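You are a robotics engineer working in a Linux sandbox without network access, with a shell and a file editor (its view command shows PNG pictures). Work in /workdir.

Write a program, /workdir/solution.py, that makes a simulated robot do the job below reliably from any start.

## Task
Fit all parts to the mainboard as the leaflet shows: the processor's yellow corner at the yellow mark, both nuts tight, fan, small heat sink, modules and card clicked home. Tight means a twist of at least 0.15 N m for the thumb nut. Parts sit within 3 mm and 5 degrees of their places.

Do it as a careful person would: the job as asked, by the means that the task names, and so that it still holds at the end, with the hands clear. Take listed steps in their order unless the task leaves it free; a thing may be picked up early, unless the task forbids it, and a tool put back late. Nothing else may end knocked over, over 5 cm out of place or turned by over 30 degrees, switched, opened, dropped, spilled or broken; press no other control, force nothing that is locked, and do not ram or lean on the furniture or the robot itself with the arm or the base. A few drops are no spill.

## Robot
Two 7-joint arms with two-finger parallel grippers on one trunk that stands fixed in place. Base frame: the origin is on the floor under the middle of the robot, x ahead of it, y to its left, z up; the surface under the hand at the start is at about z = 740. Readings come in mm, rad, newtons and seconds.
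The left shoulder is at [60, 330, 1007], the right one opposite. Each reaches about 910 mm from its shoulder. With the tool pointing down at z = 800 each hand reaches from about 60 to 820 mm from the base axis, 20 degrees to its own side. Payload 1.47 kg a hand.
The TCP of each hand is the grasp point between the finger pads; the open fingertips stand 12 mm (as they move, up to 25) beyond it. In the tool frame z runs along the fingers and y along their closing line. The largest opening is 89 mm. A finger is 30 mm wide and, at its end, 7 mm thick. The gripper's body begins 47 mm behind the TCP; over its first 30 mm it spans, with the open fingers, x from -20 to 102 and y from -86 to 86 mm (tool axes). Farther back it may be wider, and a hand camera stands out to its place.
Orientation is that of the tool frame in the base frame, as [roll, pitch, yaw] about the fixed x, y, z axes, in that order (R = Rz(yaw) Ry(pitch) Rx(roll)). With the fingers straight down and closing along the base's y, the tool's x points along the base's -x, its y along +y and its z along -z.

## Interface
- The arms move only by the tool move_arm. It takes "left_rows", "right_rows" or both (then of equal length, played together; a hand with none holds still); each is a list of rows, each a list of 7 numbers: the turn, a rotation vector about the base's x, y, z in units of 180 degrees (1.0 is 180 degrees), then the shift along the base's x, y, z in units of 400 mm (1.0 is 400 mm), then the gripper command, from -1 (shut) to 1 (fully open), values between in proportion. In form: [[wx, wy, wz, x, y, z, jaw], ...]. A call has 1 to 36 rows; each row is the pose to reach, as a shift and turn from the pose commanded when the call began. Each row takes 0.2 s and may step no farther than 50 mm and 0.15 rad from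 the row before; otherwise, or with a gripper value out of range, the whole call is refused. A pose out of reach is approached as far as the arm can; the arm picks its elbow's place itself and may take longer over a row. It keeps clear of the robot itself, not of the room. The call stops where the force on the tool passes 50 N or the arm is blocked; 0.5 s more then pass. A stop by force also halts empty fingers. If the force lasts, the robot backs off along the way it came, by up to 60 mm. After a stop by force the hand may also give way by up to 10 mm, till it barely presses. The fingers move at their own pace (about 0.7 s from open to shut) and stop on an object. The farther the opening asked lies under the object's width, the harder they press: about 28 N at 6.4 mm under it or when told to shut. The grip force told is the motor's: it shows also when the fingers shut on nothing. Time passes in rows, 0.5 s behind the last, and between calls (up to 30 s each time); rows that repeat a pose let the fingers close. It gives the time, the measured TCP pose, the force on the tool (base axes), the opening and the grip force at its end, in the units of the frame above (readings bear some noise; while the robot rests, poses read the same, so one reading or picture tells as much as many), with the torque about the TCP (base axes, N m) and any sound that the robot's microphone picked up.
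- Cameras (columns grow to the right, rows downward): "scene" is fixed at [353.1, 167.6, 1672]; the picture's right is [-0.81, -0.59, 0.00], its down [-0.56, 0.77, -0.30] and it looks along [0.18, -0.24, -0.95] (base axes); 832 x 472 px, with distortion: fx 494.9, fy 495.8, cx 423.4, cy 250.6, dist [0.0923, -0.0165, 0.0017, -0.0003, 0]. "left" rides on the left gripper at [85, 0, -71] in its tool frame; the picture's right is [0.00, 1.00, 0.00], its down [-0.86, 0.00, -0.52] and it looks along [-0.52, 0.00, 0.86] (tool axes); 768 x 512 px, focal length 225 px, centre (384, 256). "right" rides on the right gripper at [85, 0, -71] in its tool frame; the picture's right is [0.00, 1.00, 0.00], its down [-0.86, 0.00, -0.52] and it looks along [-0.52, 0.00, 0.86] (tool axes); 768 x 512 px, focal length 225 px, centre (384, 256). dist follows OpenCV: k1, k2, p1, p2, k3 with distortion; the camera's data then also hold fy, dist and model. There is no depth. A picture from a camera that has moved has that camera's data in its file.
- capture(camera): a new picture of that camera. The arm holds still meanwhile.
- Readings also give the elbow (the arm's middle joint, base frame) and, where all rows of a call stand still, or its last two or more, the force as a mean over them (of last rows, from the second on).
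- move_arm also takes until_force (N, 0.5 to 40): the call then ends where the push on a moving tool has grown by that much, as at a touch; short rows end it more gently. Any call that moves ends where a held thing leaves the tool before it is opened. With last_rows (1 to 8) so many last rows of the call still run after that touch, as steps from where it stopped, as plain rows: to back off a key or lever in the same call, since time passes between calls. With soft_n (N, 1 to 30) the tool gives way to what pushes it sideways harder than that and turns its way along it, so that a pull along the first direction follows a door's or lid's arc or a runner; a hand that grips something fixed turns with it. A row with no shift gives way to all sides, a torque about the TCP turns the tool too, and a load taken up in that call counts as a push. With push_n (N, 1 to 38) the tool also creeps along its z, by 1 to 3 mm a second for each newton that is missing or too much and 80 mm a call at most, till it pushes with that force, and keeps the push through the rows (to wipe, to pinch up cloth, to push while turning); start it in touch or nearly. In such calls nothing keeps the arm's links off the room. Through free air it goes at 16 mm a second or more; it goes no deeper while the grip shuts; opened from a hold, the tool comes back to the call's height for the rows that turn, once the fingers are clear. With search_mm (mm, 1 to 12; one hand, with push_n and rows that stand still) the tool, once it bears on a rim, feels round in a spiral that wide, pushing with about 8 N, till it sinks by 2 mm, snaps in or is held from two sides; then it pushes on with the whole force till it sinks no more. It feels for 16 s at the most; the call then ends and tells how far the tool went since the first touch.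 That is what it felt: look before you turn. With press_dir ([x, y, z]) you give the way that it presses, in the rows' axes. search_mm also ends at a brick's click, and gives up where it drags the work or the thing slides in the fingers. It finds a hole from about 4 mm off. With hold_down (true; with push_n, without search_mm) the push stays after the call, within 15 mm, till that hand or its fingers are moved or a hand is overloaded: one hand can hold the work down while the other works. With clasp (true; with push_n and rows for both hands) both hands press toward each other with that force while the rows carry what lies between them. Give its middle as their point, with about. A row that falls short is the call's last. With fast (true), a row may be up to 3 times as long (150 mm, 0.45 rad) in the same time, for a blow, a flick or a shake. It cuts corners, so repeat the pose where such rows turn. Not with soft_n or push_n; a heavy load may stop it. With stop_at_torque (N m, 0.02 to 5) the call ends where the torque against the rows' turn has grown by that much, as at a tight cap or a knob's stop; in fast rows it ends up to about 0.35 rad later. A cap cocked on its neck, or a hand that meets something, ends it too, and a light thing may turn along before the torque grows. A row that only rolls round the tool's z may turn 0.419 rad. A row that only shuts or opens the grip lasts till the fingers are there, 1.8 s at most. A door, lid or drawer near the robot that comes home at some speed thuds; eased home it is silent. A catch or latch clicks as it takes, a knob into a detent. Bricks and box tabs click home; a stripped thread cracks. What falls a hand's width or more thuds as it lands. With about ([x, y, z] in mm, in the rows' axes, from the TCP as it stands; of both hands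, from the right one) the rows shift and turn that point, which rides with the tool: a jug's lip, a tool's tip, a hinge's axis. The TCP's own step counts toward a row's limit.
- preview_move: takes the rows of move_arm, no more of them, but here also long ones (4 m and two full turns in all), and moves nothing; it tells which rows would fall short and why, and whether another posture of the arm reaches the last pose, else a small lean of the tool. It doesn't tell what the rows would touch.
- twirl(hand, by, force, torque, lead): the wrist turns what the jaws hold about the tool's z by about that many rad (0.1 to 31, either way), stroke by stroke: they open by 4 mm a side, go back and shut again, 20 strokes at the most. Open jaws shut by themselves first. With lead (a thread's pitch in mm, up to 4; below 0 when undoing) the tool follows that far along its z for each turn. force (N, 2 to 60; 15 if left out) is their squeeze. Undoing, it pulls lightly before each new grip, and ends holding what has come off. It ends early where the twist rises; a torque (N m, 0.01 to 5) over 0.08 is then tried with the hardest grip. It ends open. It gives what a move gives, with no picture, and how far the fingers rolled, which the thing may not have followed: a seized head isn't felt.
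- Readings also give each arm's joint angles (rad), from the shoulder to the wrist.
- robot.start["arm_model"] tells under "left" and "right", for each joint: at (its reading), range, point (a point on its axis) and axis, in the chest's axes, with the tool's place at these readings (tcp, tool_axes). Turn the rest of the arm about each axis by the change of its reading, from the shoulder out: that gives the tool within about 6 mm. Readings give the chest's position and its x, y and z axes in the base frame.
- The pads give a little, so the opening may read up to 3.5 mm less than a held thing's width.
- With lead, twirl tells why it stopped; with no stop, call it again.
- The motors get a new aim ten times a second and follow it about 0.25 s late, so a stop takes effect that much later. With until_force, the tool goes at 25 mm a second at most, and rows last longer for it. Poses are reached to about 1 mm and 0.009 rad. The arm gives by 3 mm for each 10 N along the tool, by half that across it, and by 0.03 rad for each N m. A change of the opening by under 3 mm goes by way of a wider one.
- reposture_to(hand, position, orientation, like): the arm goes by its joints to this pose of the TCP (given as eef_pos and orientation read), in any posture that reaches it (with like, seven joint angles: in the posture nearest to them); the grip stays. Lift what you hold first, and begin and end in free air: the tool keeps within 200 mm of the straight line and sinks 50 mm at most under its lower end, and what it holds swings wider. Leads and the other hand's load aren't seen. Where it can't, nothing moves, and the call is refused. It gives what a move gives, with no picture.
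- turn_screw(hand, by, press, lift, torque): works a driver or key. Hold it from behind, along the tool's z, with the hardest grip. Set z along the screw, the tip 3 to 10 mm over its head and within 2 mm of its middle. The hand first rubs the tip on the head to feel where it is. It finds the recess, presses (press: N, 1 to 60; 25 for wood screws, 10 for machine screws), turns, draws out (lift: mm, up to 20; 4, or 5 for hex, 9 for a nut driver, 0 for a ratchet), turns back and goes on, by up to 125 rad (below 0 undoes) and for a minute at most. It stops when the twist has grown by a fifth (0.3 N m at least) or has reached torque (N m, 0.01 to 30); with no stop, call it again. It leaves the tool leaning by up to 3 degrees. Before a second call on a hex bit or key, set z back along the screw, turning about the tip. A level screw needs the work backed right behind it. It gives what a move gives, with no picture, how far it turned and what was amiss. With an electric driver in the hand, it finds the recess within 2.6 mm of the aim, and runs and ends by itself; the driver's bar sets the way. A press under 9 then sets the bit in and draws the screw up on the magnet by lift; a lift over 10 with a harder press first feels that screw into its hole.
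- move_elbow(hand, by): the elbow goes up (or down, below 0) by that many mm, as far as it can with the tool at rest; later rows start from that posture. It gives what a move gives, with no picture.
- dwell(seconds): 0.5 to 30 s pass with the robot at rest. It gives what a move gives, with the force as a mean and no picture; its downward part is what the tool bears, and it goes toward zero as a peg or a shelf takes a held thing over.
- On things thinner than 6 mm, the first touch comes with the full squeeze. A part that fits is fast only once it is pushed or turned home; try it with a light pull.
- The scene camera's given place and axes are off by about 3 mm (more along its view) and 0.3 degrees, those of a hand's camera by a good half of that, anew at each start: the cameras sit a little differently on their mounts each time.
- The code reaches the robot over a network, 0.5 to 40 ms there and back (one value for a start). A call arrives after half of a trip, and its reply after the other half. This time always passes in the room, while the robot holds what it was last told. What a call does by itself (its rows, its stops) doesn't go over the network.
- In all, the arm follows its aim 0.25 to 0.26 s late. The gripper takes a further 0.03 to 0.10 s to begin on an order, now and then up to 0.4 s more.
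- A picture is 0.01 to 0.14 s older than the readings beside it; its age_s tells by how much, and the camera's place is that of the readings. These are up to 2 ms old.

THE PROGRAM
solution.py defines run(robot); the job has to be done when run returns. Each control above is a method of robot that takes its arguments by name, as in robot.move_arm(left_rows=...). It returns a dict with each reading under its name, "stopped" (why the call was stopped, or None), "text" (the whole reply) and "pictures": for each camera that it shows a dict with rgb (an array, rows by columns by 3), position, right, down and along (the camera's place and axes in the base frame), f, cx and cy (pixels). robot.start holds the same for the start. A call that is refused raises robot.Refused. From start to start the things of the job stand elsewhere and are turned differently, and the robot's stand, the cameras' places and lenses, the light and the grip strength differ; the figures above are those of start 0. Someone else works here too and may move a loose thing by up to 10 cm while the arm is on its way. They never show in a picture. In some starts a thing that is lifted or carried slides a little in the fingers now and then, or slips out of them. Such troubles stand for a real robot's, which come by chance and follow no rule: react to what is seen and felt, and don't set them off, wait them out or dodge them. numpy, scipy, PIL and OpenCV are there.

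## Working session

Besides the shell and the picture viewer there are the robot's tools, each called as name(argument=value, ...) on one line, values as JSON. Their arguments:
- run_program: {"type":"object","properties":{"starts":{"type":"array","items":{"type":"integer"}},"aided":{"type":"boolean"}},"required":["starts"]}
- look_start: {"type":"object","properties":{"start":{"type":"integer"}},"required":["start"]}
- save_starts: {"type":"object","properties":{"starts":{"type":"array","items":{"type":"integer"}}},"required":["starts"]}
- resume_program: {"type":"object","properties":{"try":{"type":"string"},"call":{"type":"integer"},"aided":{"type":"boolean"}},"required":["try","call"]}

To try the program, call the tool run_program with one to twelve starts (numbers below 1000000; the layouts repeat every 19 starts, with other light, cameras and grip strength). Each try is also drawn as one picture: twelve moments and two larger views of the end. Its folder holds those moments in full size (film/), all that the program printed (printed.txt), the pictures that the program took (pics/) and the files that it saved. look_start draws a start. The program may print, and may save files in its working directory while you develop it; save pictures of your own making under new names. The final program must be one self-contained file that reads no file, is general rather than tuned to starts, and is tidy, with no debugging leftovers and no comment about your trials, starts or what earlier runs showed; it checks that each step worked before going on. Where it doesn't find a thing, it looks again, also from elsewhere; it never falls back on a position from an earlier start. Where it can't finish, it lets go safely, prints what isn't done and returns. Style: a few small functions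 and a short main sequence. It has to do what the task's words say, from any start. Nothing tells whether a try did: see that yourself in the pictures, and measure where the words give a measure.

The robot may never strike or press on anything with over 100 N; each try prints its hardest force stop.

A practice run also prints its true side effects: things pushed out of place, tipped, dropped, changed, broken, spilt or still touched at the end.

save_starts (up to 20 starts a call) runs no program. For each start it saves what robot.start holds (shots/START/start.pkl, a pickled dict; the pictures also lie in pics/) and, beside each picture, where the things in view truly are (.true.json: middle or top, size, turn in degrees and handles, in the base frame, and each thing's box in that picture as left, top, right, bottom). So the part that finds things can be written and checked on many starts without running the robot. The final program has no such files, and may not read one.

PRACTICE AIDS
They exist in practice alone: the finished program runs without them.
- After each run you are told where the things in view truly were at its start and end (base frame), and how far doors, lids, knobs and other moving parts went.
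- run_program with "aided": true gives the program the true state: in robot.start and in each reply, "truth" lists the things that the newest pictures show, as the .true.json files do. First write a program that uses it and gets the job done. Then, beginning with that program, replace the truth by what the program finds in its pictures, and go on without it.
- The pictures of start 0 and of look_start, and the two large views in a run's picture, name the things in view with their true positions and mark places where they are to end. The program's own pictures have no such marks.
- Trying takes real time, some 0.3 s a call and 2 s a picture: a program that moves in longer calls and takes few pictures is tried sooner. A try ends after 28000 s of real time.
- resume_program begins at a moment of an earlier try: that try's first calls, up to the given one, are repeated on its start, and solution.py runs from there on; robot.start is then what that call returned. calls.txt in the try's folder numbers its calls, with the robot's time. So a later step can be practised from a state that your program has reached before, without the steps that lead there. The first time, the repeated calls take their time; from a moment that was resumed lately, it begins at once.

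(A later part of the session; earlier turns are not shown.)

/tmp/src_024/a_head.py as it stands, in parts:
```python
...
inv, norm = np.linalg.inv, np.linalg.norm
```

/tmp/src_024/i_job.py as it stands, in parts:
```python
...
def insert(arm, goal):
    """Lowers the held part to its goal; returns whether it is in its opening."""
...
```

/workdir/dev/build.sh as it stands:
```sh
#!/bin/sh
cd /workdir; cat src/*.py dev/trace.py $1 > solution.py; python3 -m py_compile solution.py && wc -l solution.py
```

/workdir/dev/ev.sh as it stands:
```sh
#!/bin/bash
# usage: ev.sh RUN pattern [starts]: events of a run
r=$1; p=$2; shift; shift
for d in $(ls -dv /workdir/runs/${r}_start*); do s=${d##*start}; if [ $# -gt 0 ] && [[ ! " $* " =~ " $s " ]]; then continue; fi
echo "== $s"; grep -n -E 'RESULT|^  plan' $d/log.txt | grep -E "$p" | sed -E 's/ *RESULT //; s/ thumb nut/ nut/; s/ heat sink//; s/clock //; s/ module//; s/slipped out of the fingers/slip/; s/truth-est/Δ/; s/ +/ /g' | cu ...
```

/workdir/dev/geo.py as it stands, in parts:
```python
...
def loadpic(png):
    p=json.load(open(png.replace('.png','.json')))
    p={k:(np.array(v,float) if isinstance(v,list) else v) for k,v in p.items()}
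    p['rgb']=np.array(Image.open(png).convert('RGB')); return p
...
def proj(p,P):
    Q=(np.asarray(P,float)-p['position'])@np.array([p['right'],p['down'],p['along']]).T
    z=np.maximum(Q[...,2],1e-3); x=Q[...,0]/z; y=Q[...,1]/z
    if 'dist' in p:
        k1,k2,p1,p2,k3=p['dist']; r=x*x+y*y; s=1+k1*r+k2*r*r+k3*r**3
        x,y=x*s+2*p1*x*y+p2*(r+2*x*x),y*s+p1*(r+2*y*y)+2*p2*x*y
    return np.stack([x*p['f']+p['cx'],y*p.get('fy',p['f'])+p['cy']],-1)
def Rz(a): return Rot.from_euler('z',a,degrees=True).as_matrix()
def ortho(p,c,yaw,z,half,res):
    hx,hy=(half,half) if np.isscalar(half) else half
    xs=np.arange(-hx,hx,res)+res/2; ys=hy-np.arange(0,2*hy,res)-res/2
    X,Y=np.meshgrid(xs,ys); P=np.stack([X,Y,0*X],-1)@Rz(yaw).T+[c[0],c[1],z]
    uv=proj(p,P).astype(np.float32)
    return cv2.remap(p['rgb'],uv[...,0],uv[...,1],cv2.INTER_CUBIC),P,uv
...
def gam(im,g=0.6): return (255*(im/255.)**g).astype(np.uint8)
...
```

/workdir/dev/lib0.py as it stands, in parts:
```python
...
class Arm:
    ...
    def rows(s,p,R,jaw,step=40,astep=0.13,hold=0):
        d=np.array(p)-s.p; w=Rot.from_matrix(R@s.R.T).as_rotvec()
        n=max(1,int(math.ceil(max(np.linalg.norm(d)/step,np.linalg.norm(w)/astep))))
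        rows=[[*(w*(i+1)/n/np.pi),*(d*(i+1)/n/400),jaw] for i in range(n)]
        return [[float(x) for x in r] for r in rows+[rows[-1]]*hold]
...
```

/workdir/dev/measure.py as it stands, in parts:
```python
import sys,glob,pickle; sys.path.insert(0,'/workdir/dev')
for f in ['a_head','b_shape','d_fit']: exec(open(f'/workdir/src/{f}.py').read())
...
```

View /workdir/runs/024_start170/film.png

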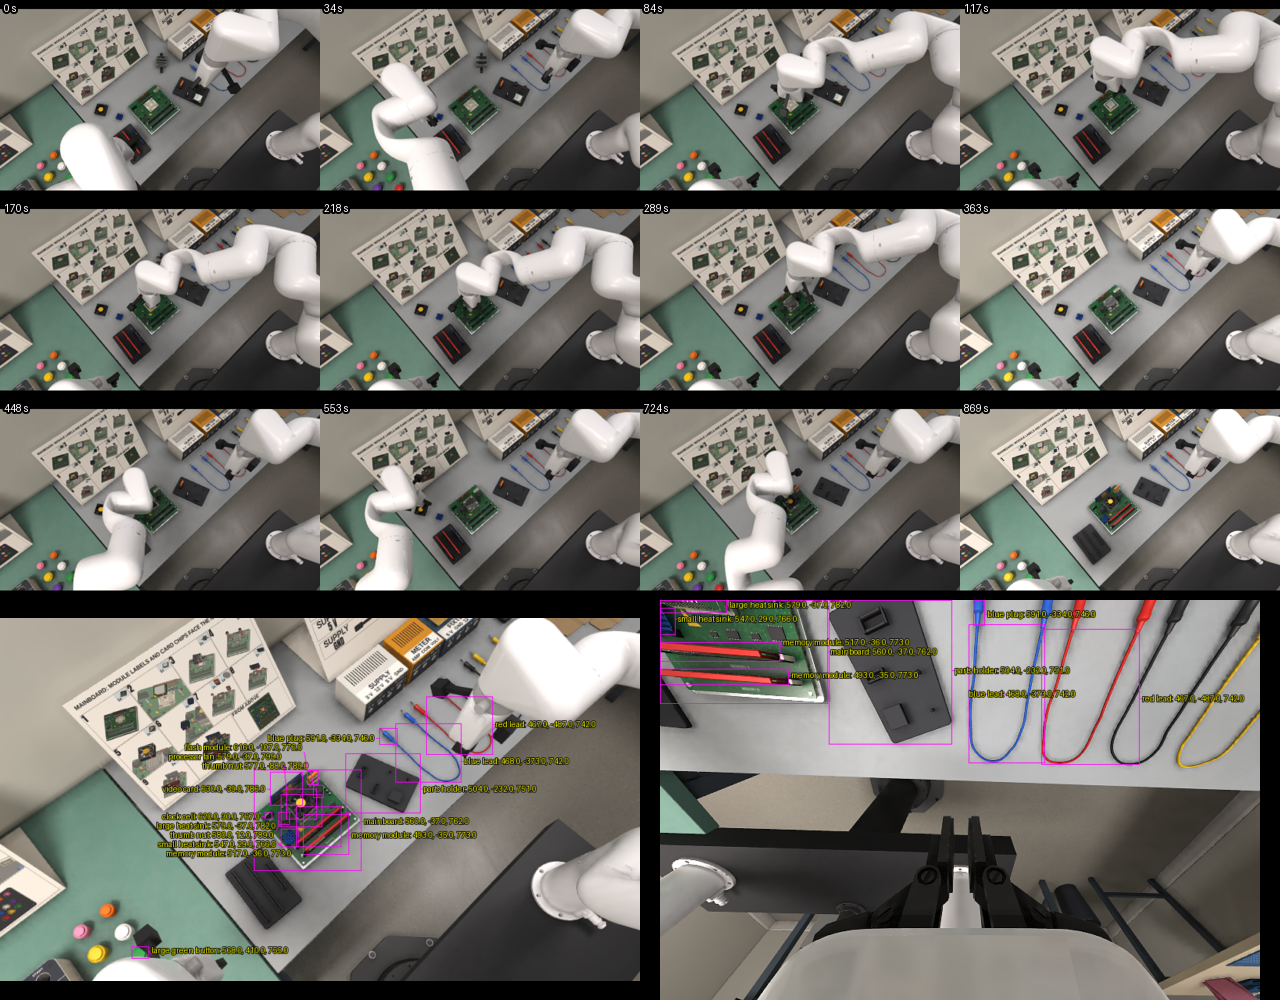

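```bash
cd /workdir; ls runs/024_start170/pics | head -6; cat runs/024_start170/pics/$(ls runs/024_start170/pics | grep json | sed -n 15p) | head -c 600; echo; grep -n capture runs/024_start170/calls.txt | head -3; sed -n 60,64p runs/024_start170/calls.txt | cut -c1-250; cat dev/geo.py | head -40
```

```text
000_left.json
000_left.png
000_right.json
000_right.png
000_scene.json
000_scene.png
{"position": [664.1, -40.5, 938.2], "right": [-0.0256, -0.9997, -0.0017], "down": [-0.8554, 0.021, 0.5176], "along": [-0.5175, 0.0147, -0.8556], "f": 224.7, "cx": 384.0, "cy": 256.0, "age_s": 0.021}
6:6 9.9 s capture
9:9 17.3 s capture
14:14 27.4 s capture
60 128.4 s dwell
61 128.5 s capture
62 132.4 s move_arm
63 133.4 s dwell
64 133.4 s capture
import pickle,numpy as np,json,cv2
from PIL import Image
from scipy.spatial.transform import Rotation as Rot
def loadpic(png):
    p=json.load(open(png.replace('.png','.json')))
    p={k:(np.array(v,float) if isinstance(v,list) else v) for k,v in p.items()}
    p['rgb']=np.array(Image.open(png).convert('RGB')); return p
def ray(p,uv):
    x=np.array([(uv[0]-p['cx'])/p['f'],(uv[1]-p['cy'])/p.get('fy',p['f'])])
    if 'dist' in p:
        x=cv2.undistortPoints(x.reshape(1,1,2),np.eye(3),p['dist']).ravel()
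    d=p['right']*x[0]+p['down']*x[1]+p['along']
    return p['position'],d/np.linalg.norm(d)
def tri(rs):
    A=sum(np.eye(3)-np.outer(d,d) for o,d in rs); b=sum((np.eye(3)-np.outer(d,d))@o for o,d in rs); return np.linalg.solve(A,b)
def onz(p,uv,z):
    o,d=ray(p,uv); return o+d*(z-o[2])/d[2]
def proj(p,P):
    Q=(np.asarray(P,float)-p['position'])@np.array([p['right'],p['down'],p['along']]).T
    z=np.maximum(Q[...,2],1e-3); x=Q[...,0]/z; y=Q[...,1]/z
    if 'dist' in p:
        k1,k2,p1,p2,k3=p['dist']; r=x*x+y*y; s=1+k1*r+k2*r*r+k3*r**3
        x,y=x*s+2*p1*x*y+p2*(r+2*x*x),y*s+p1*(r+2*y*y)+2*p2*x*y
    return np.stack([x*p['f']+p['cx'],y*p.get('fy',p['f'])+p['cy']],-1)
def Rz(a): return Rot.from_euler('z',a,degrees=True).as_matrix()
def ortho(p,c,yaw,z,half,res):
    hx,hy=(half,half) if np.isscalar(half) else half
    xs=np.arange(-hx,hx,res)+res/2; ys=hy-np.arange(0,2*hy,res)-res/2
    X,Y=np.meshgrid(xs,ys); P=np.stack([X,Y,0*X],-1)@Rz(yaw).T+[c[0],c[1],z]
    uv=proj(p,P).astype(np.float32)
    return cv2.remap(p['rgb'],uv[...,0],uv[...,1],cv2.INTER_CUBIC),P,uv
def loadview(f):
    rep,cap=pickle.load(open(f,'rb')); (n,p),=cap['pictures'].items(); p=dict(p); p['hand']=n; p['cx']-=0.5; p['cy']-=0.5
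    p['tp']=np.array(rep[n+'_eef_pos']); p['tR']=Rot.from_euler('xyz',rep[n+'_orientation']).as_matrix(); p['name']=f; return p
def corrected(p,x):
    A=np.array([p['right'],p['down'],p['along']]).T
    u,_,v=np.linalg.svd(A); A=u@v
    q=dict(p); q['position']=p['position']+A@x[:3]; B=A@Rot.from_rotvec(x[3:6]/100).as_matrix()
    q['right'],q['down'],q['along']=B.T
    if len(x)>6: q['f']=p['f']+x[6]
```

```bash
cd /workdir; cat > dev/cpucheck.py <<'EOF'
"""cpucheck.py RUN start:bx,by,yaw,sx,sy ...: the socket as seen just before the large sink is picked and set."""
import sys,glob; sys.path.insert(0,'/workdir/dev')
from geo import *
run=sys.argv[1]; rows=[]
for a in sys.argv[2:]:
    st,v=a.split(':'); bx,by,yaw,sx,sy=map(float,v.split(','))
    fs=[f for f in sorted(glob.glob(f'/workdir/runs/{run}_start{st}/pics/*.png')) if '000_' not in f]
    ps=[loadpic(f) for f in fs]
    def tcp(p):
        x=-0.856*p['down']-0.517*p['along']; z=-0.517*p['down']+0.856*p['along']; return p['position']-85*x+71*z
    k=[i for i,p in enumerate(ps) if i>10 and np.linalg.norm(tcp(p)[:2]-(sx,sy))<45 and tcp(p)[2]<850]
    c=np.array([bx,by,0])+Rz(yaw)@[-5,13,0]; ims=[]
    for i in (k[0],k[0]+1):
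        im=gam(ortho(ps[i],c,yaw,764,40,0.4)[0],0.8); cv2.putText(im,f'{st} #{i+1}',(2,12),0,0.4,(255,0,255)); ims.append(im)
    rows.append(np.hstack(ims))
while len(rows)%3: rows.append(0*rows[0])
Image.fromarray(np.vstack([np.hstack(rows[i:i+3]) for i in range(0,len(rows),3)])).save('/tmp/o.png')
EOF
python3 dev/cpucheck.py 024 164:565,-15,-90,676,-199 165:550,-37,-94,712,-212 166:582,8,-89,712,-128 167:552,-37,-86,658,-251 168:588,21,-95,673,-196 169:690,-32,-91,810,-224 170:561,-38,-91,719,-234 171:491,-30,9,653,-185 172:541,-25,-87,664,-225 173:565,-24,-95,636,-233 174:622,-76,-96,754,-252 175:544,19,-80,680,-174
```

```text
(no output)
```

View /tmp/o.png

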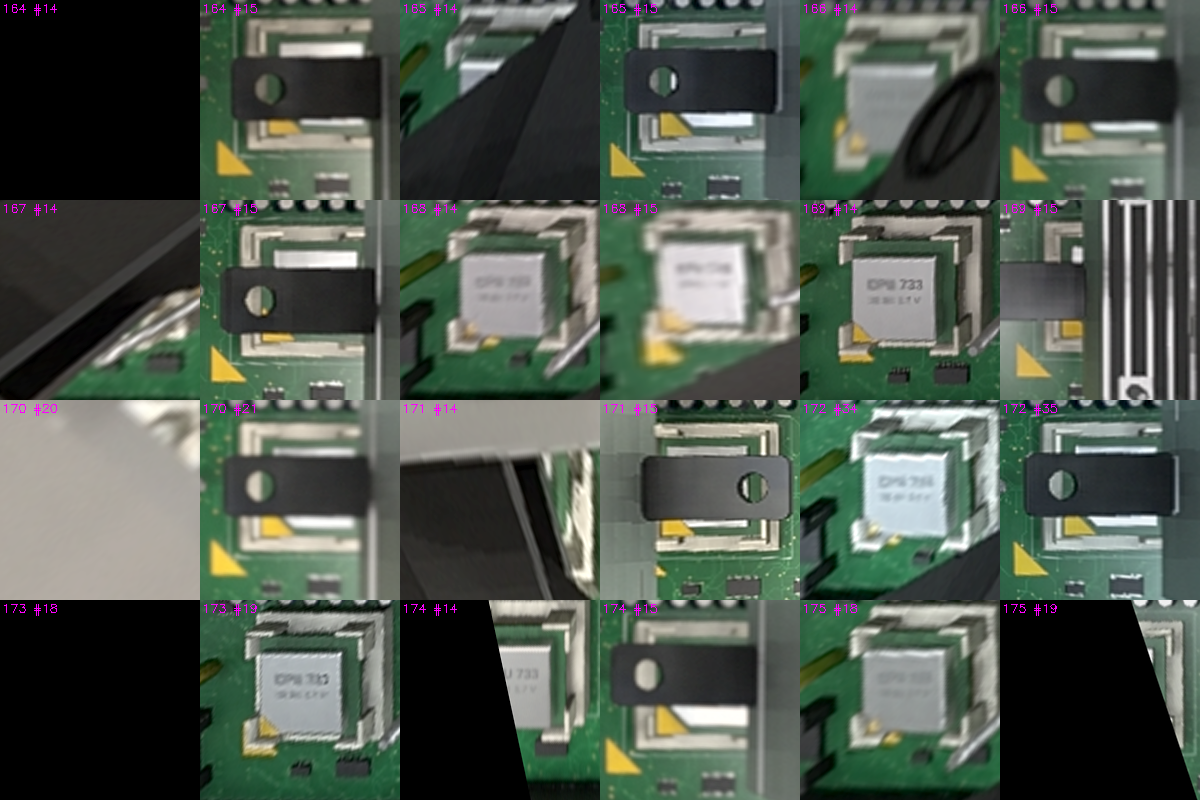

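```bash
cd /workdir; cat > /tmp/t2.py <<'EOF'
import sys,glob; sys.path.insert(0,'/workdir/dev')
from geo import *
def pics(st): return [loadpic(f) for f in sorted(glob.glob(f'/workdir/runs/024_start{st}/pics/*.png')) if '000_' not in f]
def cr(p,c,r,size=240):
    uv=proj(p,c); d=(np.array(c)-p['position'])@p['along']; s=size/(2*r*p['f']/d)
    return gam(cv2.warpAffine(p['rgb'],np.array([[s,0,size/2-uv[0]*s],[0,s,size/2-uv[1]*s]]),(size,size),flags=cv2.INTER_CUBIC),0.7)
ps=pics(170); c=np.array([554,-213,770.]); n=Rz(-70)@[0,1,0]; ims=[]
def vis(p,c): u=proj(p,c); return 20<u[0]<748 and 20<u[1]<(270 if 200<u[0]<570 else 400)
for sign in (1,-1):
    sc=sorted([(-(sign*(p['position']-c)@n)/np.linalg.norm(p['position']-c)**2.5,i) for i,p in enumerate(ps[:-15]) if vis(p,c)])
    ims+=[cr(ps[i],c,30) for _,i in sc[:2]]
c=np.array([638,106,755.]); sc=sorted([(np.linalg.norm(p['position']-c),i) for i,p in enumerate(ps[:-16]) if vis(p,c)]); ims+=[cr(ps[sc[0][1]],c,25)]
top=np.hstack(ims)
# leaflet
best=[]
for st in (165,169,171):
  for i,p in enumerate(pics(st)[:12]): best.append((st,i,p))
Image.fromarray(top).save('/tmp/o.png')
EOF
python3 /tmp/t2.py; ls /tmp/*.png | head -40; ls shots | head -30
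```

```text
/tmp/a.png
/tmp/l.png
/tmp/m.png
/tmp/m1.png
/tmp/m2.png
/tmp/m3.png
/tmp/m_cell.png
/tmp/m_sink.png
/tmp/o.png
0
1
10
11
12
13
14
15
16
17
18
2
3
4
5
6
7
8
9
```

View /tmp/o.png

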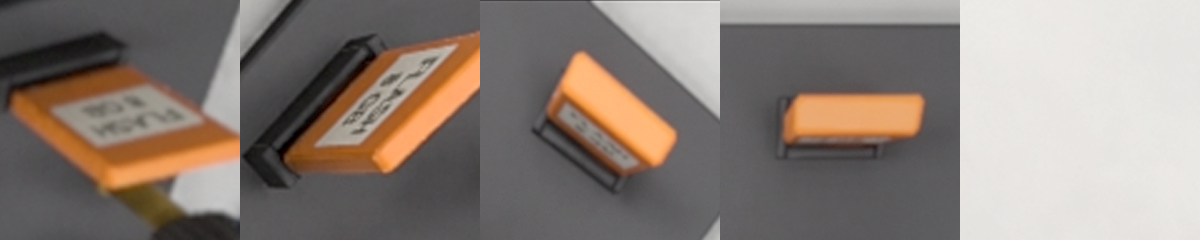

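```bash
cd /workdir; cat >> /tmp/t2.py <<'EOF'
c=np.array([554,-213,770.])
for sign in (1,-1):
    sc=sorted([(-(sign*(p['position']-c)@n)/np.linalg.norm(p['position']-c)**2.5,i) for i,p in enumerate(ps[:-15]) if vis(p,c)])
    print([(i,round((ps[i]['position']-c)@n)) for _,i in sc[:2]])
ims=[]
for st,c in ((165,(605,147,755.)),(169,(831,13,755.)),(171,(664,62,755.)),(173,(637,175,755.)),(167,(689,45,755.))):
    ps=pics(st); c=np.array(c); sc=sorted([(np.linalg.norm(p['position']-c),i) for i,p in enumerate(ps) if vis(p,c) and (c-p['position'])@p['along']>80]); ims+=[cr(ps[sc[0][1]],c,25)]
top=np.hstack(ims)
p=loadpic('/workdir/runs/024_start171/pics/000_scene.png')
Image.fromarray(np.vstack([top,cv2.resize(p['rgb'][0:260,60:460],None,fx=3,fy=3,interpolation=cv2.INTER_CUBIC)])).save('/tmp/o.png')
EOF
python3 /tmp/t2.py
```

```text
[(12, 161), (5, 115)]
[(26, -32), (10, -12)]
```

View /tmp/o.png

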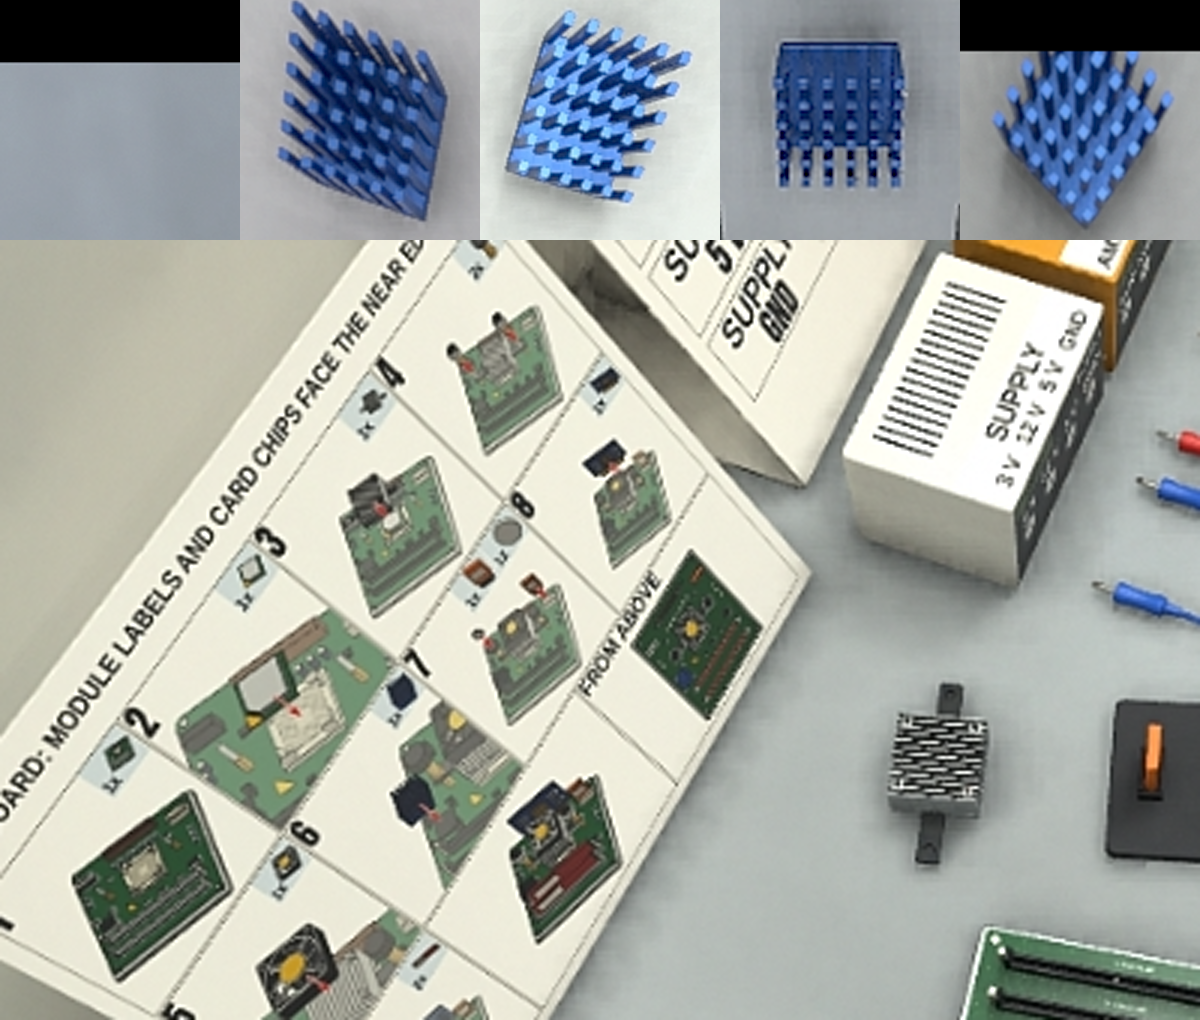

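```bash
cd /workdir; (cat dev/slippy.py; echo "def run(robot): drill(robot, ('flash','clock','video','first memory'))") > /tmp/x.py; dev/build.sh /tmp/x.py; rm -rf runs/024_start*/pics
```

```text
1742 solution.py
```

run_program(starts=[176,177,178,179,180,181,182,183], aided=true)

```text
start 176: the program ran to its end; ended at 884 s after 480 calls; force stops 0; side effects: none; picture: runs/025_start176/film.png
truly, at the start (base frame, mm): mainboard middle [559.0, -33.0, 762.0], turned -99.0 degrees; processor middle [484.0, -184.0, 761.0], turned -88.0 degrees; large heat sink middle [698.0, -228.0, 755.0], turned 131.0 degrees; clock cell middle [536.0, -181.0, 758.0], turned -88.0 degrees; thumb nut middle [477.0, -238.0, 764.0], turned -88.0 degrees; thumb nut middle [523.0, -237.0, 764.0], turned -88.0 degrees; processor fan middle [618.0, 135.0, 747.0], turned 126.0 degrees; small heat sink middle [738.0, 63.0, 749.0], turned -83.0 degrees; flash module middle [583.0, -205.0, 767.0], turned -88.0 degrees; video card middle [481.0, 105.0, 777.0], turned -1.0 degrees; memory module middle [482.0, 178.0, 764.0], turned -1.0 degrees; memory module middle [482.0, 143.0, 764.0], turned -1.0 degrees; parts holder middle [529.0, -207.0, 751.0], turned -88.0 degrees; card holder middle [482.0, 143.0, 749.0], turned -91.0 degrees; blue lead middle [468.0, -373.0, 742.0]; blue plug middle [591.0, -334.0, 746.0], turned -90.0 degrees
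truly, at the end (base frame, mm): mainboard middle [559.0, -33.0, 762.0], turned -99.0 degrees; large heat sink middle [576.0, -35.0, 782.0], turned 81.0 degrees; clock cell middle [540.0, -132.0, 742.0], turned -40.0 degrees; thumb nut middle [477.0, -239.0, 764.0], turned -88.0 degrees; thumb nut middle [523.0, -237.0, 764.0], turned -88.0 degrees; processor fan middle [576.0, -35.0, 800.0], turned 171.0 degrees; small heat sink middle [554.0, 34.0, 766.0], turned -9.0 degrees; flash module middle [606.0, -109.0, 776.0], turned -99.0 degrees; video card middle [628.0, -44.0, 786.0], turned -99.0 degrees; memory module middle [482.0, 180.0, 764.0], turned -1.0 degrees; memory module middle [517.0, -27.0, 774.0], turned -99.0 degrees; blue lead middle [468.0, -373.0, 742.0]; large red button middle [508.0, 410.0, 755.0], turned -90.0 degrees; parts holder middle [528.0, -207.0, 751.0], turned -88.0 degrees; large blue button middle [508.0, 470.0, 755.0], turned -90.0 degrees; large green button middle [568.0, 410.0, 755.0], turned -90.0 degrees
Looking again, because the large heat sink slipped out of the fingers.
Looking again, because the flash module slipped out of the fingers.
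Looking again, because the clock cell slipped out of the fingers.
Looking again, because the fingers missed the clock cell.
Looking again, because the video card slipped out of the fingers.
Looking again, because the first memory module slipped out of the fingers.

start 177: the program ran to its end; ended at 2567 s after 1066 calls; force stops 0; side effects: none; picture: runs/025_start177/film.png
truly, at the start (base frame, mm): mainboard middle [600.0, -29.0, 762.0], turned -86.0 degrees; processor middle [421.0, -209.0, 761.0], turned -80.0 degrees; large heat sink middle [659.0, -221.0, 755.0], turned -137.0 degrees; clock cell middle [471.0, -198.0, 758.0], turned -80.0 degrees; thumb nut middle [422.0, -264.0, 764.0], turned -80.0 degrees; thumb nut middle [467.0, -256.0, 764.0], turned -80.0 degrees; processor fan middle [734.0, 161.0, 747.0], turned 95.0 degrees; small heat sink middle [741.0, 25.0, 749.0], turned 78.0 degrees; flash module middle [521.0, -216.0, 767.0], turned -80.0 degrees; video card middle [484.0, 118.0, 777.0], turned -3.0 degrees; memory module middle [488.0, 190.0, 764.0], turned -3.0 degrees; memory module middle [486.0, 155.0, 764.0], turned -3.0 degrees; card holder middle [486.0, 156.0, 749.0], turned -93.0 degrees; parts holder middle [468.0, -225.0, 751.0], turned -80.0 degrees; large red button middle [508.0, 410.0, 755.0], turned -90.0 degrees; blue lead middle [468.0, -373.0, 742.0]
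truly, at the end (base frame, mm): mainboard middle [598.0, -29.0, 762.0], turned -85.0 degrees; large heat sink middle [616.0, -28.0, 782.0], turned -86.0 degrees; clock cell middle [699.0, 13.0, 742.0], turned -48.0 degrees; thumb nut middle [422.0, -264.0, 764.0], turned -80.0 degrees; thumb nut middle [467.0, -256.0, 764.0], turned -80.0 degrees; processor fan middle [616.0, -28.0, 800.0], turned -176.0 degrees; small heat sink middle [578.0, 36.0, 766.0], turned 94.0 degrees; flash module middle [662.0, -92.0, 776.0], turned -86.0 degrees; video card middle [771.0, -3.0, 743.0], turned -100.0 degrees; memory module middle [488.0, 191.0, 764.0], turned -3.0 degrees; memory module middle [555.0, -32.0, 773.0], turned -86.0 degrees; blue lead middle [468.0, -373.0, 742.0]; parts holder middle [468.0, -225.0, 751.0], turned -80.0 degrees; large green button middle [568.0, 410.0, 755.0], turned -90.0 degrees; card holder middle [486.0, 156.0, 749.0], turned -93.0 degrees; red lead middle [467.0, -487.0, 742.0]
Looking again, because the fan slipped out of the fingers.
Looking again, because the flash module slipped out of the fingers.
Looking again, because the flash module is not home.
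Looking again, because the clock cell slipped out of the fingers.
Looking again, because the fingers missed the clock cell.
Looking again, because the fingers missed the clock cell.
Looking again, because the fingers missed the clock cell.
Looking again, because the video card slipped out of the fingers.
Looking again, because the video card had to be pushed free.
Looking again, because the video card had to be pushed free.
Looking again, because the video card had to be pushed free.
Looking again, because the fingers missed the video card.
Looking again, because the fingers missed the video card.
Looking again, because the fingers missed the video card.
Looking again, because the fingers missed the video card.
Looking again, because the fingers missed the video card.
Looking again, because the fingers missed the video card.
Looking again, because the fingers missed the video card.
Looking again, because the fingers missed the video card.
Looking again, because the first memory module slipped out of the fingers.
Looking again, because the first memory module had to be pushed free.
Looking again, because the first memory module had to be pushed free.
Looking again, because the first memory module had to be pushed free.
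Looking again, because the first memory module had to be pushed free.
Looking again, because the first memory module had to be pushed free.
Looking again, because the first memory module had to be pushed free.
Looking again, because the first memory module had to be pushed free.
Looking again, because the first memory module had to be pushed free.
Looking again, because the first memory module had to be pushed free.
Looking again, because the first memory module had to be pushed free.

start 178: the program ran to its end; ended at 896 s after 520 calls; force stops 0; side effects: none; picture: runs/025_start178/film.png
truly, at the start (base frame, mm): mainboard middle [588.0, -36.0, 762.0], turned -91.0 degrees; processor middle [446.0, -191.0, 761.0], turned -98.0 degrees; large heat sink middle [680.0, -213.0, 755.0], turned 79.0 degrees; clock cell middle [497.0, -196.0, 758.0], turned -98.0 degrees; thumb nut middle [430.0, -243.0, 764.0], turned -98.0 degrees; thumb nut middle [476.0, -250.0, 764.0], turned -98.0 degrees; processor fan middle [699.0, 161.0, 747.0], turned -7.0 degrees; small heat sink middle [657.0, 86.0, 749.0], turned -74.0 degrees; flash module middle [539.0, -228.0, 767.0], turned -98.0 degrees; video card middle [528.0, 103.0, 777.0], turned -9.0 degrees; memory module middle [539.0, 175.0, 764.0], turned -9.0 degrees; memory module middle [534.0, 140.0, 764.0], turned -9.0 degrees; card holder middle [534.0, 141.0, 749.0], turned -99.0 degrees; blue plug middle [591.0, -334.0, 746.0], turned -90.0 degrees; blue plug middle [591.0, -412.0, 746.0], turned -90.0 degrees; parts holder middle [486.0, -221.0, 751.0], turned -98.0 degrees
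truly, at the end (base frame, mm): mainboard middle [588.0, -36.0, 762.0], turned -91.0 degrees; large heat sink middle [606.0, -36.0, 782.0], turned 90.0 degrees; clock cell middle [646.0, 32.0, 766.0], turned 90.0 degrees; thumb nut middle [431.0, -243.0, 764.0], turned -98.0 degrees; thumb nut middle [476.0, -250.0, 764.0], turned -98.0 degrees; processor fan middle [606.0, -36.0, 800.0], turned 90.0 degrees; small heat sink middle [574.0, 30.0, 766.0], turned -90.0 degrees; flash module middle [645.0, -105.0, 776.0], turned -90.0 degrees; video card middle [657.0, -37.0, 786.0], turned -91.0 degrees; memory module middle [540.0, 178.0, 764.0], turned -10.0 degrees; memory module middle [545.0, -36.0, 773.0], turned -91.0 degrees; blue lead middle [468.0, -373.0, 742.0]; large red button middle [508.0, 410.0, 755.0], turned -90.0 degrees; parts holder middle [486.0, -221.0, 751.0], turned -98.0 degrees; large blue button middle [508.0, 470.0, 755.0], turned -90.0 degrees; large green button middle [568.0, 410.0, 755.0], turned -90.0 degrees
Looking again, because the flash module slipped out of the fingers.
Looking again, because the clock cell slipped out of the fingers.
Looking again, because the video card slipped out of the fingers.
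Looking again, because the first memory module slipped out of the fingers.

start 179: the program ran to its end; ended at 1655 s after 737 calls; force stops 0; side effects: none; picture: runs/025_start179/film.png
truly, at the start (base frame, mm): mainboard middle [662.0, 79.0, 762.0], turned -92.0 degrees; processor middle [539.0, -97.0, 761.0], turned -71.0 degrees; large heat sink middle [781.0, -75.0, 755.0], turned -163.0 degrees; clock cell middle [588.0, -78.0, 758.0], turned -71.0 degrees; thumb nut middle [549.0, -151.0, 764.0], turned -71.0 degrees; thumb nut middle [592.0, -136.0, 764.0], turned -71.0 degrees; processor fan middle [788.0, 231.0, 747.0], turned -162.0 degrees; small heat sink middle [723.0, 213.0, 749.0], turned 179.0 degrees; flash module middle [640.0, -88.0, 767.0], turned -71.0 degrees; video card middle [597.0, 218.0, 777.0], turned -8.0 degrees; memory module middle [607.0, 290.0, 764.0], turned -8.0 degrees; memory module middle [602.0, 256.0, 764.0], turned -8.0 degrees; parts holder middle [588.0, -106.0, 751.0], turned -71.0 degrees; card holder middle [602.0, 256.0, 749.0], turned -98.0 degrees; blue lead middle [567.0, -273.0, 742.0]; large red button middle [608.0, 510.0, 755.0], turned -90.0 degrees
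truly, at the end (base frame, mm): mainboard middle [662.0, 79.0, 762.0], turned -92.0 degrees; large heat sink middle [680.0, 78.0, 782.0], turned -92.0 degrees; clock cell middle [723.0, 144.0, 766.0], turned 88.0 degrees; thumb nut middle [549.0, -150.0, 764.0], turned -72.0 degrees; thumb nut middle [593.0, -136.0, 764.0], turned -72.0 degrees; processor fan middle [680.0, 78.0, 800.0], turned 178.0 degrees; small heat sink middle [650.0, 146.0, 766.0], turned 177.0 degrees; flash module middle [716.0, 9.0, 776.0], turned -93.0 degrees; video card middle [198.0, -19.0, 49.0], turned 2.0 degrees; memory module middle [602.0, 323.0, 764.0], turned 1.0 degrees; memory module middle [619.0, 81.0, 773.0], turned -92.0 degrees; blue lead middle [567.0, -273.0, 742.0]; red lead middle [567.0, -388.0, 742.0]; card holder middle [602.0, 289.0, 749.0], turned -89.0 degrees; large red button middle [608.0, 510.0, 755.0], turned -90.0 degrees; blue plug middle [690.0, -312.0, 746.0], turned -90.0 degrees
Looking again, because the flash module slipped out of the fingers.
Looking again, because the clock cell slipped out of the fingers.
Looking again, because the clock cell had to be pushed free.
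Looking again, because the video card slipped out of the fingers.
Looking again, because the video card had to be pushed free.
Looking again, because the video card had to be pushed free.
Looking again, because the video card had to be pushed free.
Looking again, because the video card had to be pushed free.
Looking again, because the video card had to be pushed free.
Looking again, because the video card had to be pushed free.
Looking again, because the video card had to be pushed free.
Looking again, because the fingers missed the video card.
Looking again, because the video card had to be laid down.
While clearing away, it found no way there; nothing moved.
Looking again, because the video card slipped out of the fingers.

start 180: the program ran to its end; ended at 1147 s after 521 calls; force stops 0; side effects: none; picture: runs/025_start180/film.png
truly, at the start (base frame, mm): mainboard middle [624.0, 24.0, 762.0], turned -92.0 degrees; processor middle [504.0, -170.0, 761.0], turned -97.0 degrees; large heat sink middle [711.0, -166.0, 755.0], turned 38.0 degrees; clock cell middle [556.0, -174.0, 758.0], turned -97.0 degrees; thumb nut middle [489.0, -223.0, 764.0], turned -97.0 degrees; thumb nut middle [535.0, -228.0, 764.0], turned -97.0 degrees; processor fan middle [744.0, 211.0, 747.0], turned 102.0 degrees; small heat sink middle [791.0, -11.0, 749.0], turned 158.0 degrees; flash module middle [598.0, -206.0, 767.0], turned -97.0 degrees; video card middle [613.0, 175.0, 777.0], turned -1.0 degrees; memory module middle [614.0, 248.0, 764.0], turned -1.0 degrees; memory module middle [614.0, 213.0, 764.0], turned -1.0 degrees; parts holder middle [545.0, -199.0, 751.0], turned -97.0 degrees; card holder middle [614.0, 213.0, 749.0], turned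 -91.0 degrees; blue lead middle [517.0, -323.0, 742.0]; blue plug middle [640.0, -284.0, 746.0], turned -90.0 degrees
truly, at the end (base frame, mm): mainboard middle [624.0, 24.0, 762.0], turned -92.0 degrees; processor middle [641.0, 23.0, 763.0], turned -92.0 degrees; large heat sink middle [642.0, 24.0, 782.0], turned 88.0 degrees; clock cell middle [630.0, -11.0, 765.0], turned 76.0 degrees; thumb nut middle [489.0, -223.0, 764.0], turned -97.0 degrees; thumb nut middle [535.0, -228.0, 764.0], turned -97.0 degrees; processor fan middle [642.0, 24.0, 800.0], turned 178.0 degrees; small heat sink middle [611.0, 90.0, 766.0], turned 179.0 degrees; flash module middle [679.0, -46.0, 776.0], turned -92.0 degrees; video card middle [737.0, 6.0, 751.0], turned -104.0 degrees; memory module middle [613.0, 254.0, 764.0], turned 2.0 degrees; memory module middle [581.0, 25.0, 773.0], turned -92.0 degrees; blue lead middle [517.0, -323.0, 742.0]; red lead middle [517.0, -438.0, 742.0]; parts holder middle [545.0, -199.0, 751.0], turned -97.0 degrees; large red button middle [558.0, 460.0, 755.0], turned -90.0 degrees
Looking again, because the flash module slipped out of the fingers.
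Looking again, because the clock cell slipped out of the fingers.
Looking again, because the clock cell had to be pushed free.
Looking again, because the video card slipped out of the fingers.
Looking again, because the first memory module slipped out of the fingers.
Looking again, because the fingers missed the first memory module.
Looking again, because the first memory module had to be pushed free.
Looking again, because the first memory module slipped out of the fingers.
Looking again, because the first memory module had to be pushed free.
Looking again, because the first memory module had to be pushed free.

start 181: the program ran to its end; ended at 701 s after 408 calls; force stops 0; side effects: none; picture: runs/025_start181/film.png
truly, at the start (base frame, mm): mainboard middle [597.0, 58.0, 762.0], turned -86.0 degrees; processor middle [504.0, -94.0, 761.0], turned -84.0 degrees; large heat sink middle [756.0, 6.0, 755.0], turned 107.0 degrees; clock cell middle [556.0, -87.0, 758.0], turned -84.0 degrees; thumb nut middle [502.0, -149.0, 764.0], turned -84.0 degrees; thumb nut middle [548.0, -144.0, 764.0], turned -84.0 degrees; processor fan middle [771.0, 231.0, 747.0], turned 26.0 degrees; small heat sink middle [783.0, 167.0, 749.0], turned 2.0 degrees; flash module middle [604.0, -108.0, 767.0], turned -84.0 degrees; video card middle [601.0, 214.0, 777.0], turned -8.0 degrees; memory module middle [611.0, 286.0, 764.0], turned -8.0 degrees; memory module middle [606.0, 251.0, 764.0], turned -8.0 degrees; parts holder middle [551.0, -114.0, 751.0], turned -84.0 degrees; blue lead middle [518.0, -273.0, 742.0]; blue plug middle [641.0, -234.0, 746.0], turned -90.0 degrees; blue plug middle [641.0, -312.0, 746.0], turned -90.0 degrees
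truly, at the end (base frame, mm): mainboard middle [597.0, 58.0, 762.0], turned -86.0 degrees; large heat sink middle [615.0, 59.0, 782.0], turned 94.0 degrees; clock cell middle [650.0, 130.0, 766.0], turned -85.0 degrees; thumb nut middle [502.0, -149.0, 764.0], turned -84.0 degrees; thumb nut middle [548.0, -144.0, 764.0], turned -84.0 degrees; processor fan middle [615.0, 59.0, 800.0], turned 94.0 degrees; small heat sink middle [577.0, 123.0, 766.0], turned 4.0 degrees; flash module middle [660.0, -5.0, 777.0], turned 94.0 degrees; video card middle [666.0, 63.0, 786.0], turned -85.0 degrees; memory module middle [611.0, 286.0, 764.0], turned -8.0 degrees; memory module middle [554.0, 54.0, 774.0], turned -85.0 degrees; blue lead middle [518.0, -273.0, 742.0]; red lead middle [517.0, -387.0, 742.0]; card holder middle [606.0, 252.0, 749.0], turned -98.0 degrees; blue plug middle [641.0, -312.0, 746.0], turned -90.0 degrees; red plug middle [641.0, -348.0, 746.0], turned -90.0 degrees
Looking again, because the flash module slipped out of the fingers.
Looking again, because the clock cell slipped out of the fingers.
Looking again, because the video card slipped out of the fingers.
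Looking again, because the first memory module slipped out of the fingers.

start 182: the program ran to its end; ended at 4427 s after 1917 calls; force stops 0; side effects: none; picture: runs/025_start182/film.png
truly, at the start (base frame, mm): mainboard middle [597.0, -83.0, 762.0], turned -98.0 degrees; processor middle [423.0, -249.0, 761.0], turned -96.0 degrees; large heat sink middle [739.0, -269.0, 755.0], turned -98.0 degrees; clock cell middle [474.0, -252.0, 758.0], turned -96.0 degrees; thumb nut middle [409.0, -302.0, 764.0], turned -96.0 degrees; thumb nut middle [455.0, -307.0, 764.0], turned -96.0 degrees; processor fan middle [733.0, 116.0, 747.0], turned 38.0 degrees; small heat sink middle [753.0, -22.0, 749.0], turned 71.0 degrees; flash module middle [518.0, -282.0, 767.0], turned -96.0 degrees; video card middle [581.0, 59.0, 777.0], turned -4.0 degrees; memory module middle [586.0, 132.0, 764.0], turned -4.0 degrees; memory module middle [584.0, 97.0, 764.0], turned -4.0 degrees; parts holder middle [464.0, -277.0, 751.0], turned -96.0 degrees; card holder middle [584.0, 97.0, 749.0], turned -94.0 degrees; large red button middle [508.0, 360.0, 755.0], turned -90.0 degrees; large green button middle [568.0, 360.0, 755.0], turned -90.0 degrees
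truly, at the end (base frame, mm): mainboard middle [596.0, -83.0, 762.0], turned -98.0 degrees; large heat sink middle [615.0, -86.0, 782.0], turned -98.0 degrees; clock cell middle [663.0, -24.0, 766.0], turned -98.0 degrees; thumb nut middle [410.0, -302.0, 764.0], turned -96.0 degrees; thumb nut middle [455.0, -306.0, 764.0], turned -96.0 degrees; processor fan middle [615.0, -86.0, 800.0], turned 83.0 degrees; small heat sink middle [591.0, -16.0, 766.0], turned 82.0 degrees; flash module middle [804.0, -324.0, 754.0], turned 6.0 degrees; video card middle [690.0, -96.0, 758.0], turned -98.0 degrees; memory module middle [586.0, 132.0, 764.0], turned -4.0 degrees; memory module middle [554.0, -77.0, 773.0], turned -98.0 degrees; parts holder middle [464.0, -277.0, 751.0], turned -96.0 degrees; blue lead middle [468.0, -423.0, 742.0]; blue plug middle [591.0, -384.0, 746.0], turned -90.0 degrees; red lead middle [467.0, -537.0, 742.0]; blue plug middle [591.0, -462.0, 746.0], turned -90.0 degrees
Looking again, because the flash module slipped out of the fingers.
Looking again, because the fingers missed the flash module.
Looking again, because the fingers missed the flash module.
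Looking again, because the clock cell slipped out of the fingers.
Looking again, because the clock cell had to be pushed free.
Looking again, because the clock cell slipped out of the fingers.
Looking again, because the clock cell had to be pushed free.
Looking again, because the clock cell had to be pushed free.
Looking again, because the fingers missed the clock cell.
Looking again, because the fingers missed the clock cell.
Looking again, because the clock cell had to be pushed free.
Looking again, because the clock cell had to be pushed free.
Looking again, because the fingers missed the video card.
Looking again, because the fingers missed the video card.
Looking again, because the video card slipped out of the fingers.
Looking again, because the video card had to be pushed free.
Looking again, because the video card had to be pushed free.
Looking again, because the video card had to be pushed free.
Looking again, because the video card had to be pushed free.
Looking again, because the video card had to be pushed free.
Looking again, because the video card had to be pushed free.
Looking again, because the video card had to be pushed free.
Looking again, because the video card had to be pushed free.
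Looking again, because the video card had to be pushed free.
Looking again, because the first memory module slipped out of the fingers.
Looking again, because the first memory module is not home.

start 183: the program ran to its end; ended at 2891 s after 1212 calls; force stops 0; side effects: none; picture: runs/025_start183/film.png
truly, at the start (base frame, mm): mainboard middle [566.0, -16.0, 762.0], turned -90.0 degrees; processor middle [457.0, -175.0, 761.0], turned -78.0 degrees; large heat sink middle [676.0, -199.0, 755.0], turned -92.0 degrees; clock cell middle [508.0, -162.0, 758.0], turned -78.0 degrees; thumb nut middle [460.0, -230.0, 764.0], turned -78.0 degrees; thumb nut middle [505.0, -220.0, 764.0], turned -78.0 degrees; processor fan middle [732.0, 124.0, 747.0], turned 153.0 degrees; small heat sink middle [736.0, 17.0, 749.0], turned -45.0 degrees; flash module middle [558.0, -179.0, 767.0], turned -78.0 degrees; video card middle [521.0, 105.0, 777.0], turned -3.0 degrees; memory module middle [525.0, 178.0, 764.0], turned -3.0 degrees; memory module middle [523.0, 143.0, 764.0], turned -3.0 degrees; card holder middle [523.0, 144.0, 749.0], turned -93.0 degrees; parts holder middle [505.0, -190.0, 751.0], turned -78.0 degrees; blue lead middle [468.0, -373.0, 742.0]; large red button middle [508.0, 410.0, 755.0], turned -90.0 degrees
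truly, at the end (base frame, mm): mainboard middle [566.0, -16.0, 762.0], turned -90.0 degrees; large heat sink middle [584.0, -16.0, 782.0], turned -89.0 degrees; clock cell middle [759.0, -258.0, 742.0], turned 40.0 degrees; thumb nut middle [464.0, -226.0, 764.0], turned -78.0 degrees; thumb nut middle [509.0, -215.0, 764.0], turned -69.0 degrees; processor fan middle [584.0, -16.0, 800.0], turned -90.0 degrees; small heat sink middle [551.0, 50.0, 766.0], turned 0.0 degrees; flash module middle [625.0, -84.0, 775.0], turned 90.0 degrees; video card middle [636.0, -16.0, 786.0], turned -90.0 degrees; memory module middle [538.0, 196.0, 764.0], turned -11.0 degrees; memory module middle [524.0, -16.0, 777.0], turned 90.0 degrees; blue lead middle [468.0, -373.0, 742.0]; parts holder middle [509.0, -185.0, 751.0], turned -78.0 degrees; large green button middle [568.0, 410.0, 755.0], turned -90.0 degrees; red lead middle [467.0, -487.0, 742.0]; blue plug middle [591.0, -334.0, 746.0], turned -90.0 degrees
Looking again, because the small heat sink slipped out of the fingers.
Looking again, because the flash module slipped out of the fingers.
Looking again, because the clock cell slipped out of the fingers.
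Looking again, because the fingers missed the clock cell.
Looking again, because the clock cell had to be laid down.
Looking again, because the clock cell had to be pushed free.
Looking again, because the clock cell had to be pushed free.
Looking again, because the clock cell had to be pushed free.
Looking again, because the clock cell had to be pushed free.
Looking again, because the clock cell had to be pushed free.
Looking again, because the fingers missed the clock cell.
Looking again, because the fingers missed the clock cell.
Looking again, because the video card slipped out of the fingers.
Looking again, because the first memory module slipped out of the fingers.
Looking again, because the first memory module had to be pushed free.
Looking again, because the first memory module had to be pushed free.
Looking again, because the first memory module had to be pushed free.
Looking again, because the first memory module had to be pushed free.
```

```bash
cd /workdir; cp /tmp/final_024.py solution.py; for s in 176 177 178 179 180 181 182 183; do echo -n "[$s] "; grep RESULT runs/025_start$s/log.txt | sed -n '/induced/,$p' | sed -E 's/ *RESULT //; s/ module//; s/clock //; s/video //; s/first /1/; s/second /2/' | awk '{ if ($1=="insert") printf "%s(%s) ", $2, $NF; else if ($1=="stopped") printf "<%s> ", $0; else if ($1=="induced") printf "| "; else if ($1=="lost") printf "L:%s ", $4; else printf "%s ", $1 }'; echo; done
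```

```text
[176] | L:slipped found flash(True) | L:slipped found L:missed found <stopped Trouble("the cell lies out of the fingers' reach") > | L:slipped found card(True) | L:slipped found 1memory(True) 
[177] | L:slipped found press_down L:is found press_down | L:slipped found L:missed found L:missed found L:missed found <stopped Trouble("the cell lies out of the fingers' reach") > | L:slipped found shove L:had found shove L:had found shove L:had found L:missed found L:missed found L:missed found L:missed found L:missed found L:missed found L:missed found L:missed found <stopped Trouble('the card keeps getting lost') > | L:slipped found shove L:had found shove L:had found shove L:had found shove L:had found shove L:had found shove L:had found shove L:had found shove L:had found shove L:had found shove L:had found 1memory(False) 1memory(True) 
[178] | L:slipped found flash(True) | L:slipped found cell(False) | L:slipped found card(True) | L:slipped found 1memory(True) 
[179] | L:slipped found flash(True) | L:slipped found shove L:had found cell(False) | L:slipped untangle found shove L:had found shove L:had found shove L:had found shove L:had found shove L:had found shove L:had found shove L:had found L:missed found L:had found <stopped Trouble('the right arm was stopped on its way') > untangle untangle | L:slipped untangle found 1memory(True) 
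[180] | L:slipped found flash(True) | L:slipped found shove L:had found <stopped Trouble("the cell lies out of the fingers' reach") > | L:slipped found <stopped Trouble("the card lies out of the fingers' reach") > | L:slipped found L:missed found shove L:had found L:slipped found shove L:had found shove L:had found 1memory(True) 
[181] | L:slipped found flash(True) | L:slipped found cell(False) | L:slipped found card(True) | L:slipped found 1memory(True) 
[182] | L:slipped found L:missed found L:missed found flash(False) flash(False) flash(False) flash(False) flash(False) flash(False) flash(False) flash(False) flash(False) flash(False) flash(False) flash(False) <stopped Trouble('the flash does not go in') > | L:slipped found shove L:had found L:slipped found shove L:had found found shove L:had found found found L:missed found L:missed found shove L:had found shove L:had found cell(False) L:missed found L:missed found found | L:slipped untangle found shove L:had found shove L:had found shove L:had found shove L:had found shove L:had found shove L:had found shove L:had found shove L:had found shove L:had found <stopped Trouble('the card keeps getting lost') > | L:slipped found 1memory(False) 1memory(False) 1memory(False) press_down L:is found 1memory(False) 1memory(False) 1memory(False) 1memory(False) 1memory(False) 1memory(True) 
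[183] | L:slipped found flash(True) | L:slipped found found L:missed found L:had found shove L:had found shove L:had found found shove L:had found found shove L:had found shove L:had found found found L:missed found found found L:missed found <stopped Trouble("the cell lies out of the fingers' reach") > | L:slipped found card(True) | L:slipped found shove L:had found shove L:had found shove L:had found shove L:had found 1memory(False) 1memory(False) 1memory(False) press_down 
```

```bash
cd /workdir; dev/ev.sh 025 'cell' 176 177 180 | grep -v -E 'lost|induced' | cut -c1-175
```

```text
== 176
408: plan cell 12.2 [r 5.6 w3 tip [ 1.5 -1.8 0. ] tilt 5 st 417 tw -78] [r 6.6 w3 tip [ 1.5 -1.8 0. ] tilt 5 st 578 tw -52]
502:found cell [661. 15.6 758. ] yaw -92.6 tilt [53.2 8.8] 0.50 Δ [-121. -147.6 -16. ] yaw -40.0 tilt 90
504: plan cell 20.6 [l 13.0 w3 tip [-4.9 -9.5 0. ] tilt 54 st 632 tw -67] [l 7.6 w3 tip [-4.9 -9.5 0. ] tilt 5 st 564 tw -73]
563:found cell [654.2 14.7 740.2] yaw -8.8 tilt [12.4 95.5] 0.62 Δ [-114.2 -146.7 1.8] yaw -40.0 tilt 90
565: plan cell 80.0
566:stopped Trouble("the cell lies out of the fingers' reach") 
== 177
412: plan cell 12.2 [r 5.5 w3 tip [-2. 0. -0.] tilt 0 st 357 tw -82] [r 6.7 w3 tip [-2. 0. -0.] tilt 0 st 625 tw -62]
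470:found cell [669.9 49.3 757.1] yaw -157.5 tilt [ 0. 180.] 1.33 Δ [ 0.1 -0.3 -0.1] yaw -81.0 tilt 90
472: plan cell 36.2 [l 13.6 w20 tip [12. 0. 1.] tilt 0 st 604 tw 46] [r 8.6 w3 tip [-11. 8.1 0. ] tilt 0 st 619 tw -63]
532:found cell [678.6 31.7 756.5] yaw -168.9 tilt [ -0. -180.] 1.17 Δ [-0.6 0.3 0.5] yaw -91.0 tilt 90
534: plan cell 41.7 [r 18.5 w20 tip [ 9. 0. -1.7] tilt 10 st 605 tw 22] [l 9.1 w3 tip [-14.1 -11.3 -0. ] tilt 0 st 574 tw -61]
597:found cell [679.9 65. 752.2] yaw 58.2 tilt [ 4.5 -122.6] 0.51 Δ [ 25.1 -48. -10.2] yaw -49.0 tilt 90
599: plan cell 34.3 [r 11.2 w20 tip [ 8.4 0. -11.4] tilt 24 st 598 tw -39] [l 9.1 w3 tip [14.1 11.3 -0. ] tilt 0 st 574 tw -61]
658:found cell [654. 61.5 740.6] yaw 94.3 tilt [-11.5 98. ] 0.80 Δ [ 51. -44.5 1.4] yaw -49.0 tilt 90
660: plan cell 80.0
661:stopped Trouble("the cell lies out of the fingers' reach") 
== 180
322: plan cell 13.2 [l 6.4 w3 tip [ 1.8 -1.5 0. ] tilt 5 st 617 tw -54] [l 6.8 w3 tip [ 1.8 -1.5 0. ] tilt 5 st 585 tw -74]
415:found cell [625.9 -21.5 765.4] yaw 161.9 tilt [ 0. 90.] 0.61 Δ [ 0.1 0.5 -0.4] yaw 72.0 tilt 149
417: plan cell 80.0
418:shove cell 42.4 [618.9 -49.4 790.8] yaw -90.0 tilt [ 0. 180.] [618.9 -19.4 790.8] yaw -90.0 tilt [ 0. 180.]
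466:found cell [629.2 -11.4 765.3] yaw -12.1 tilt [ -0. -90.] 0.72 Δ [ 0.8 0.4 -0.3] yaw 77.0 tilt 135
468: plan cell 80.0
469:stopped Trouble("the cell lies out of the fingers' reach") 
```

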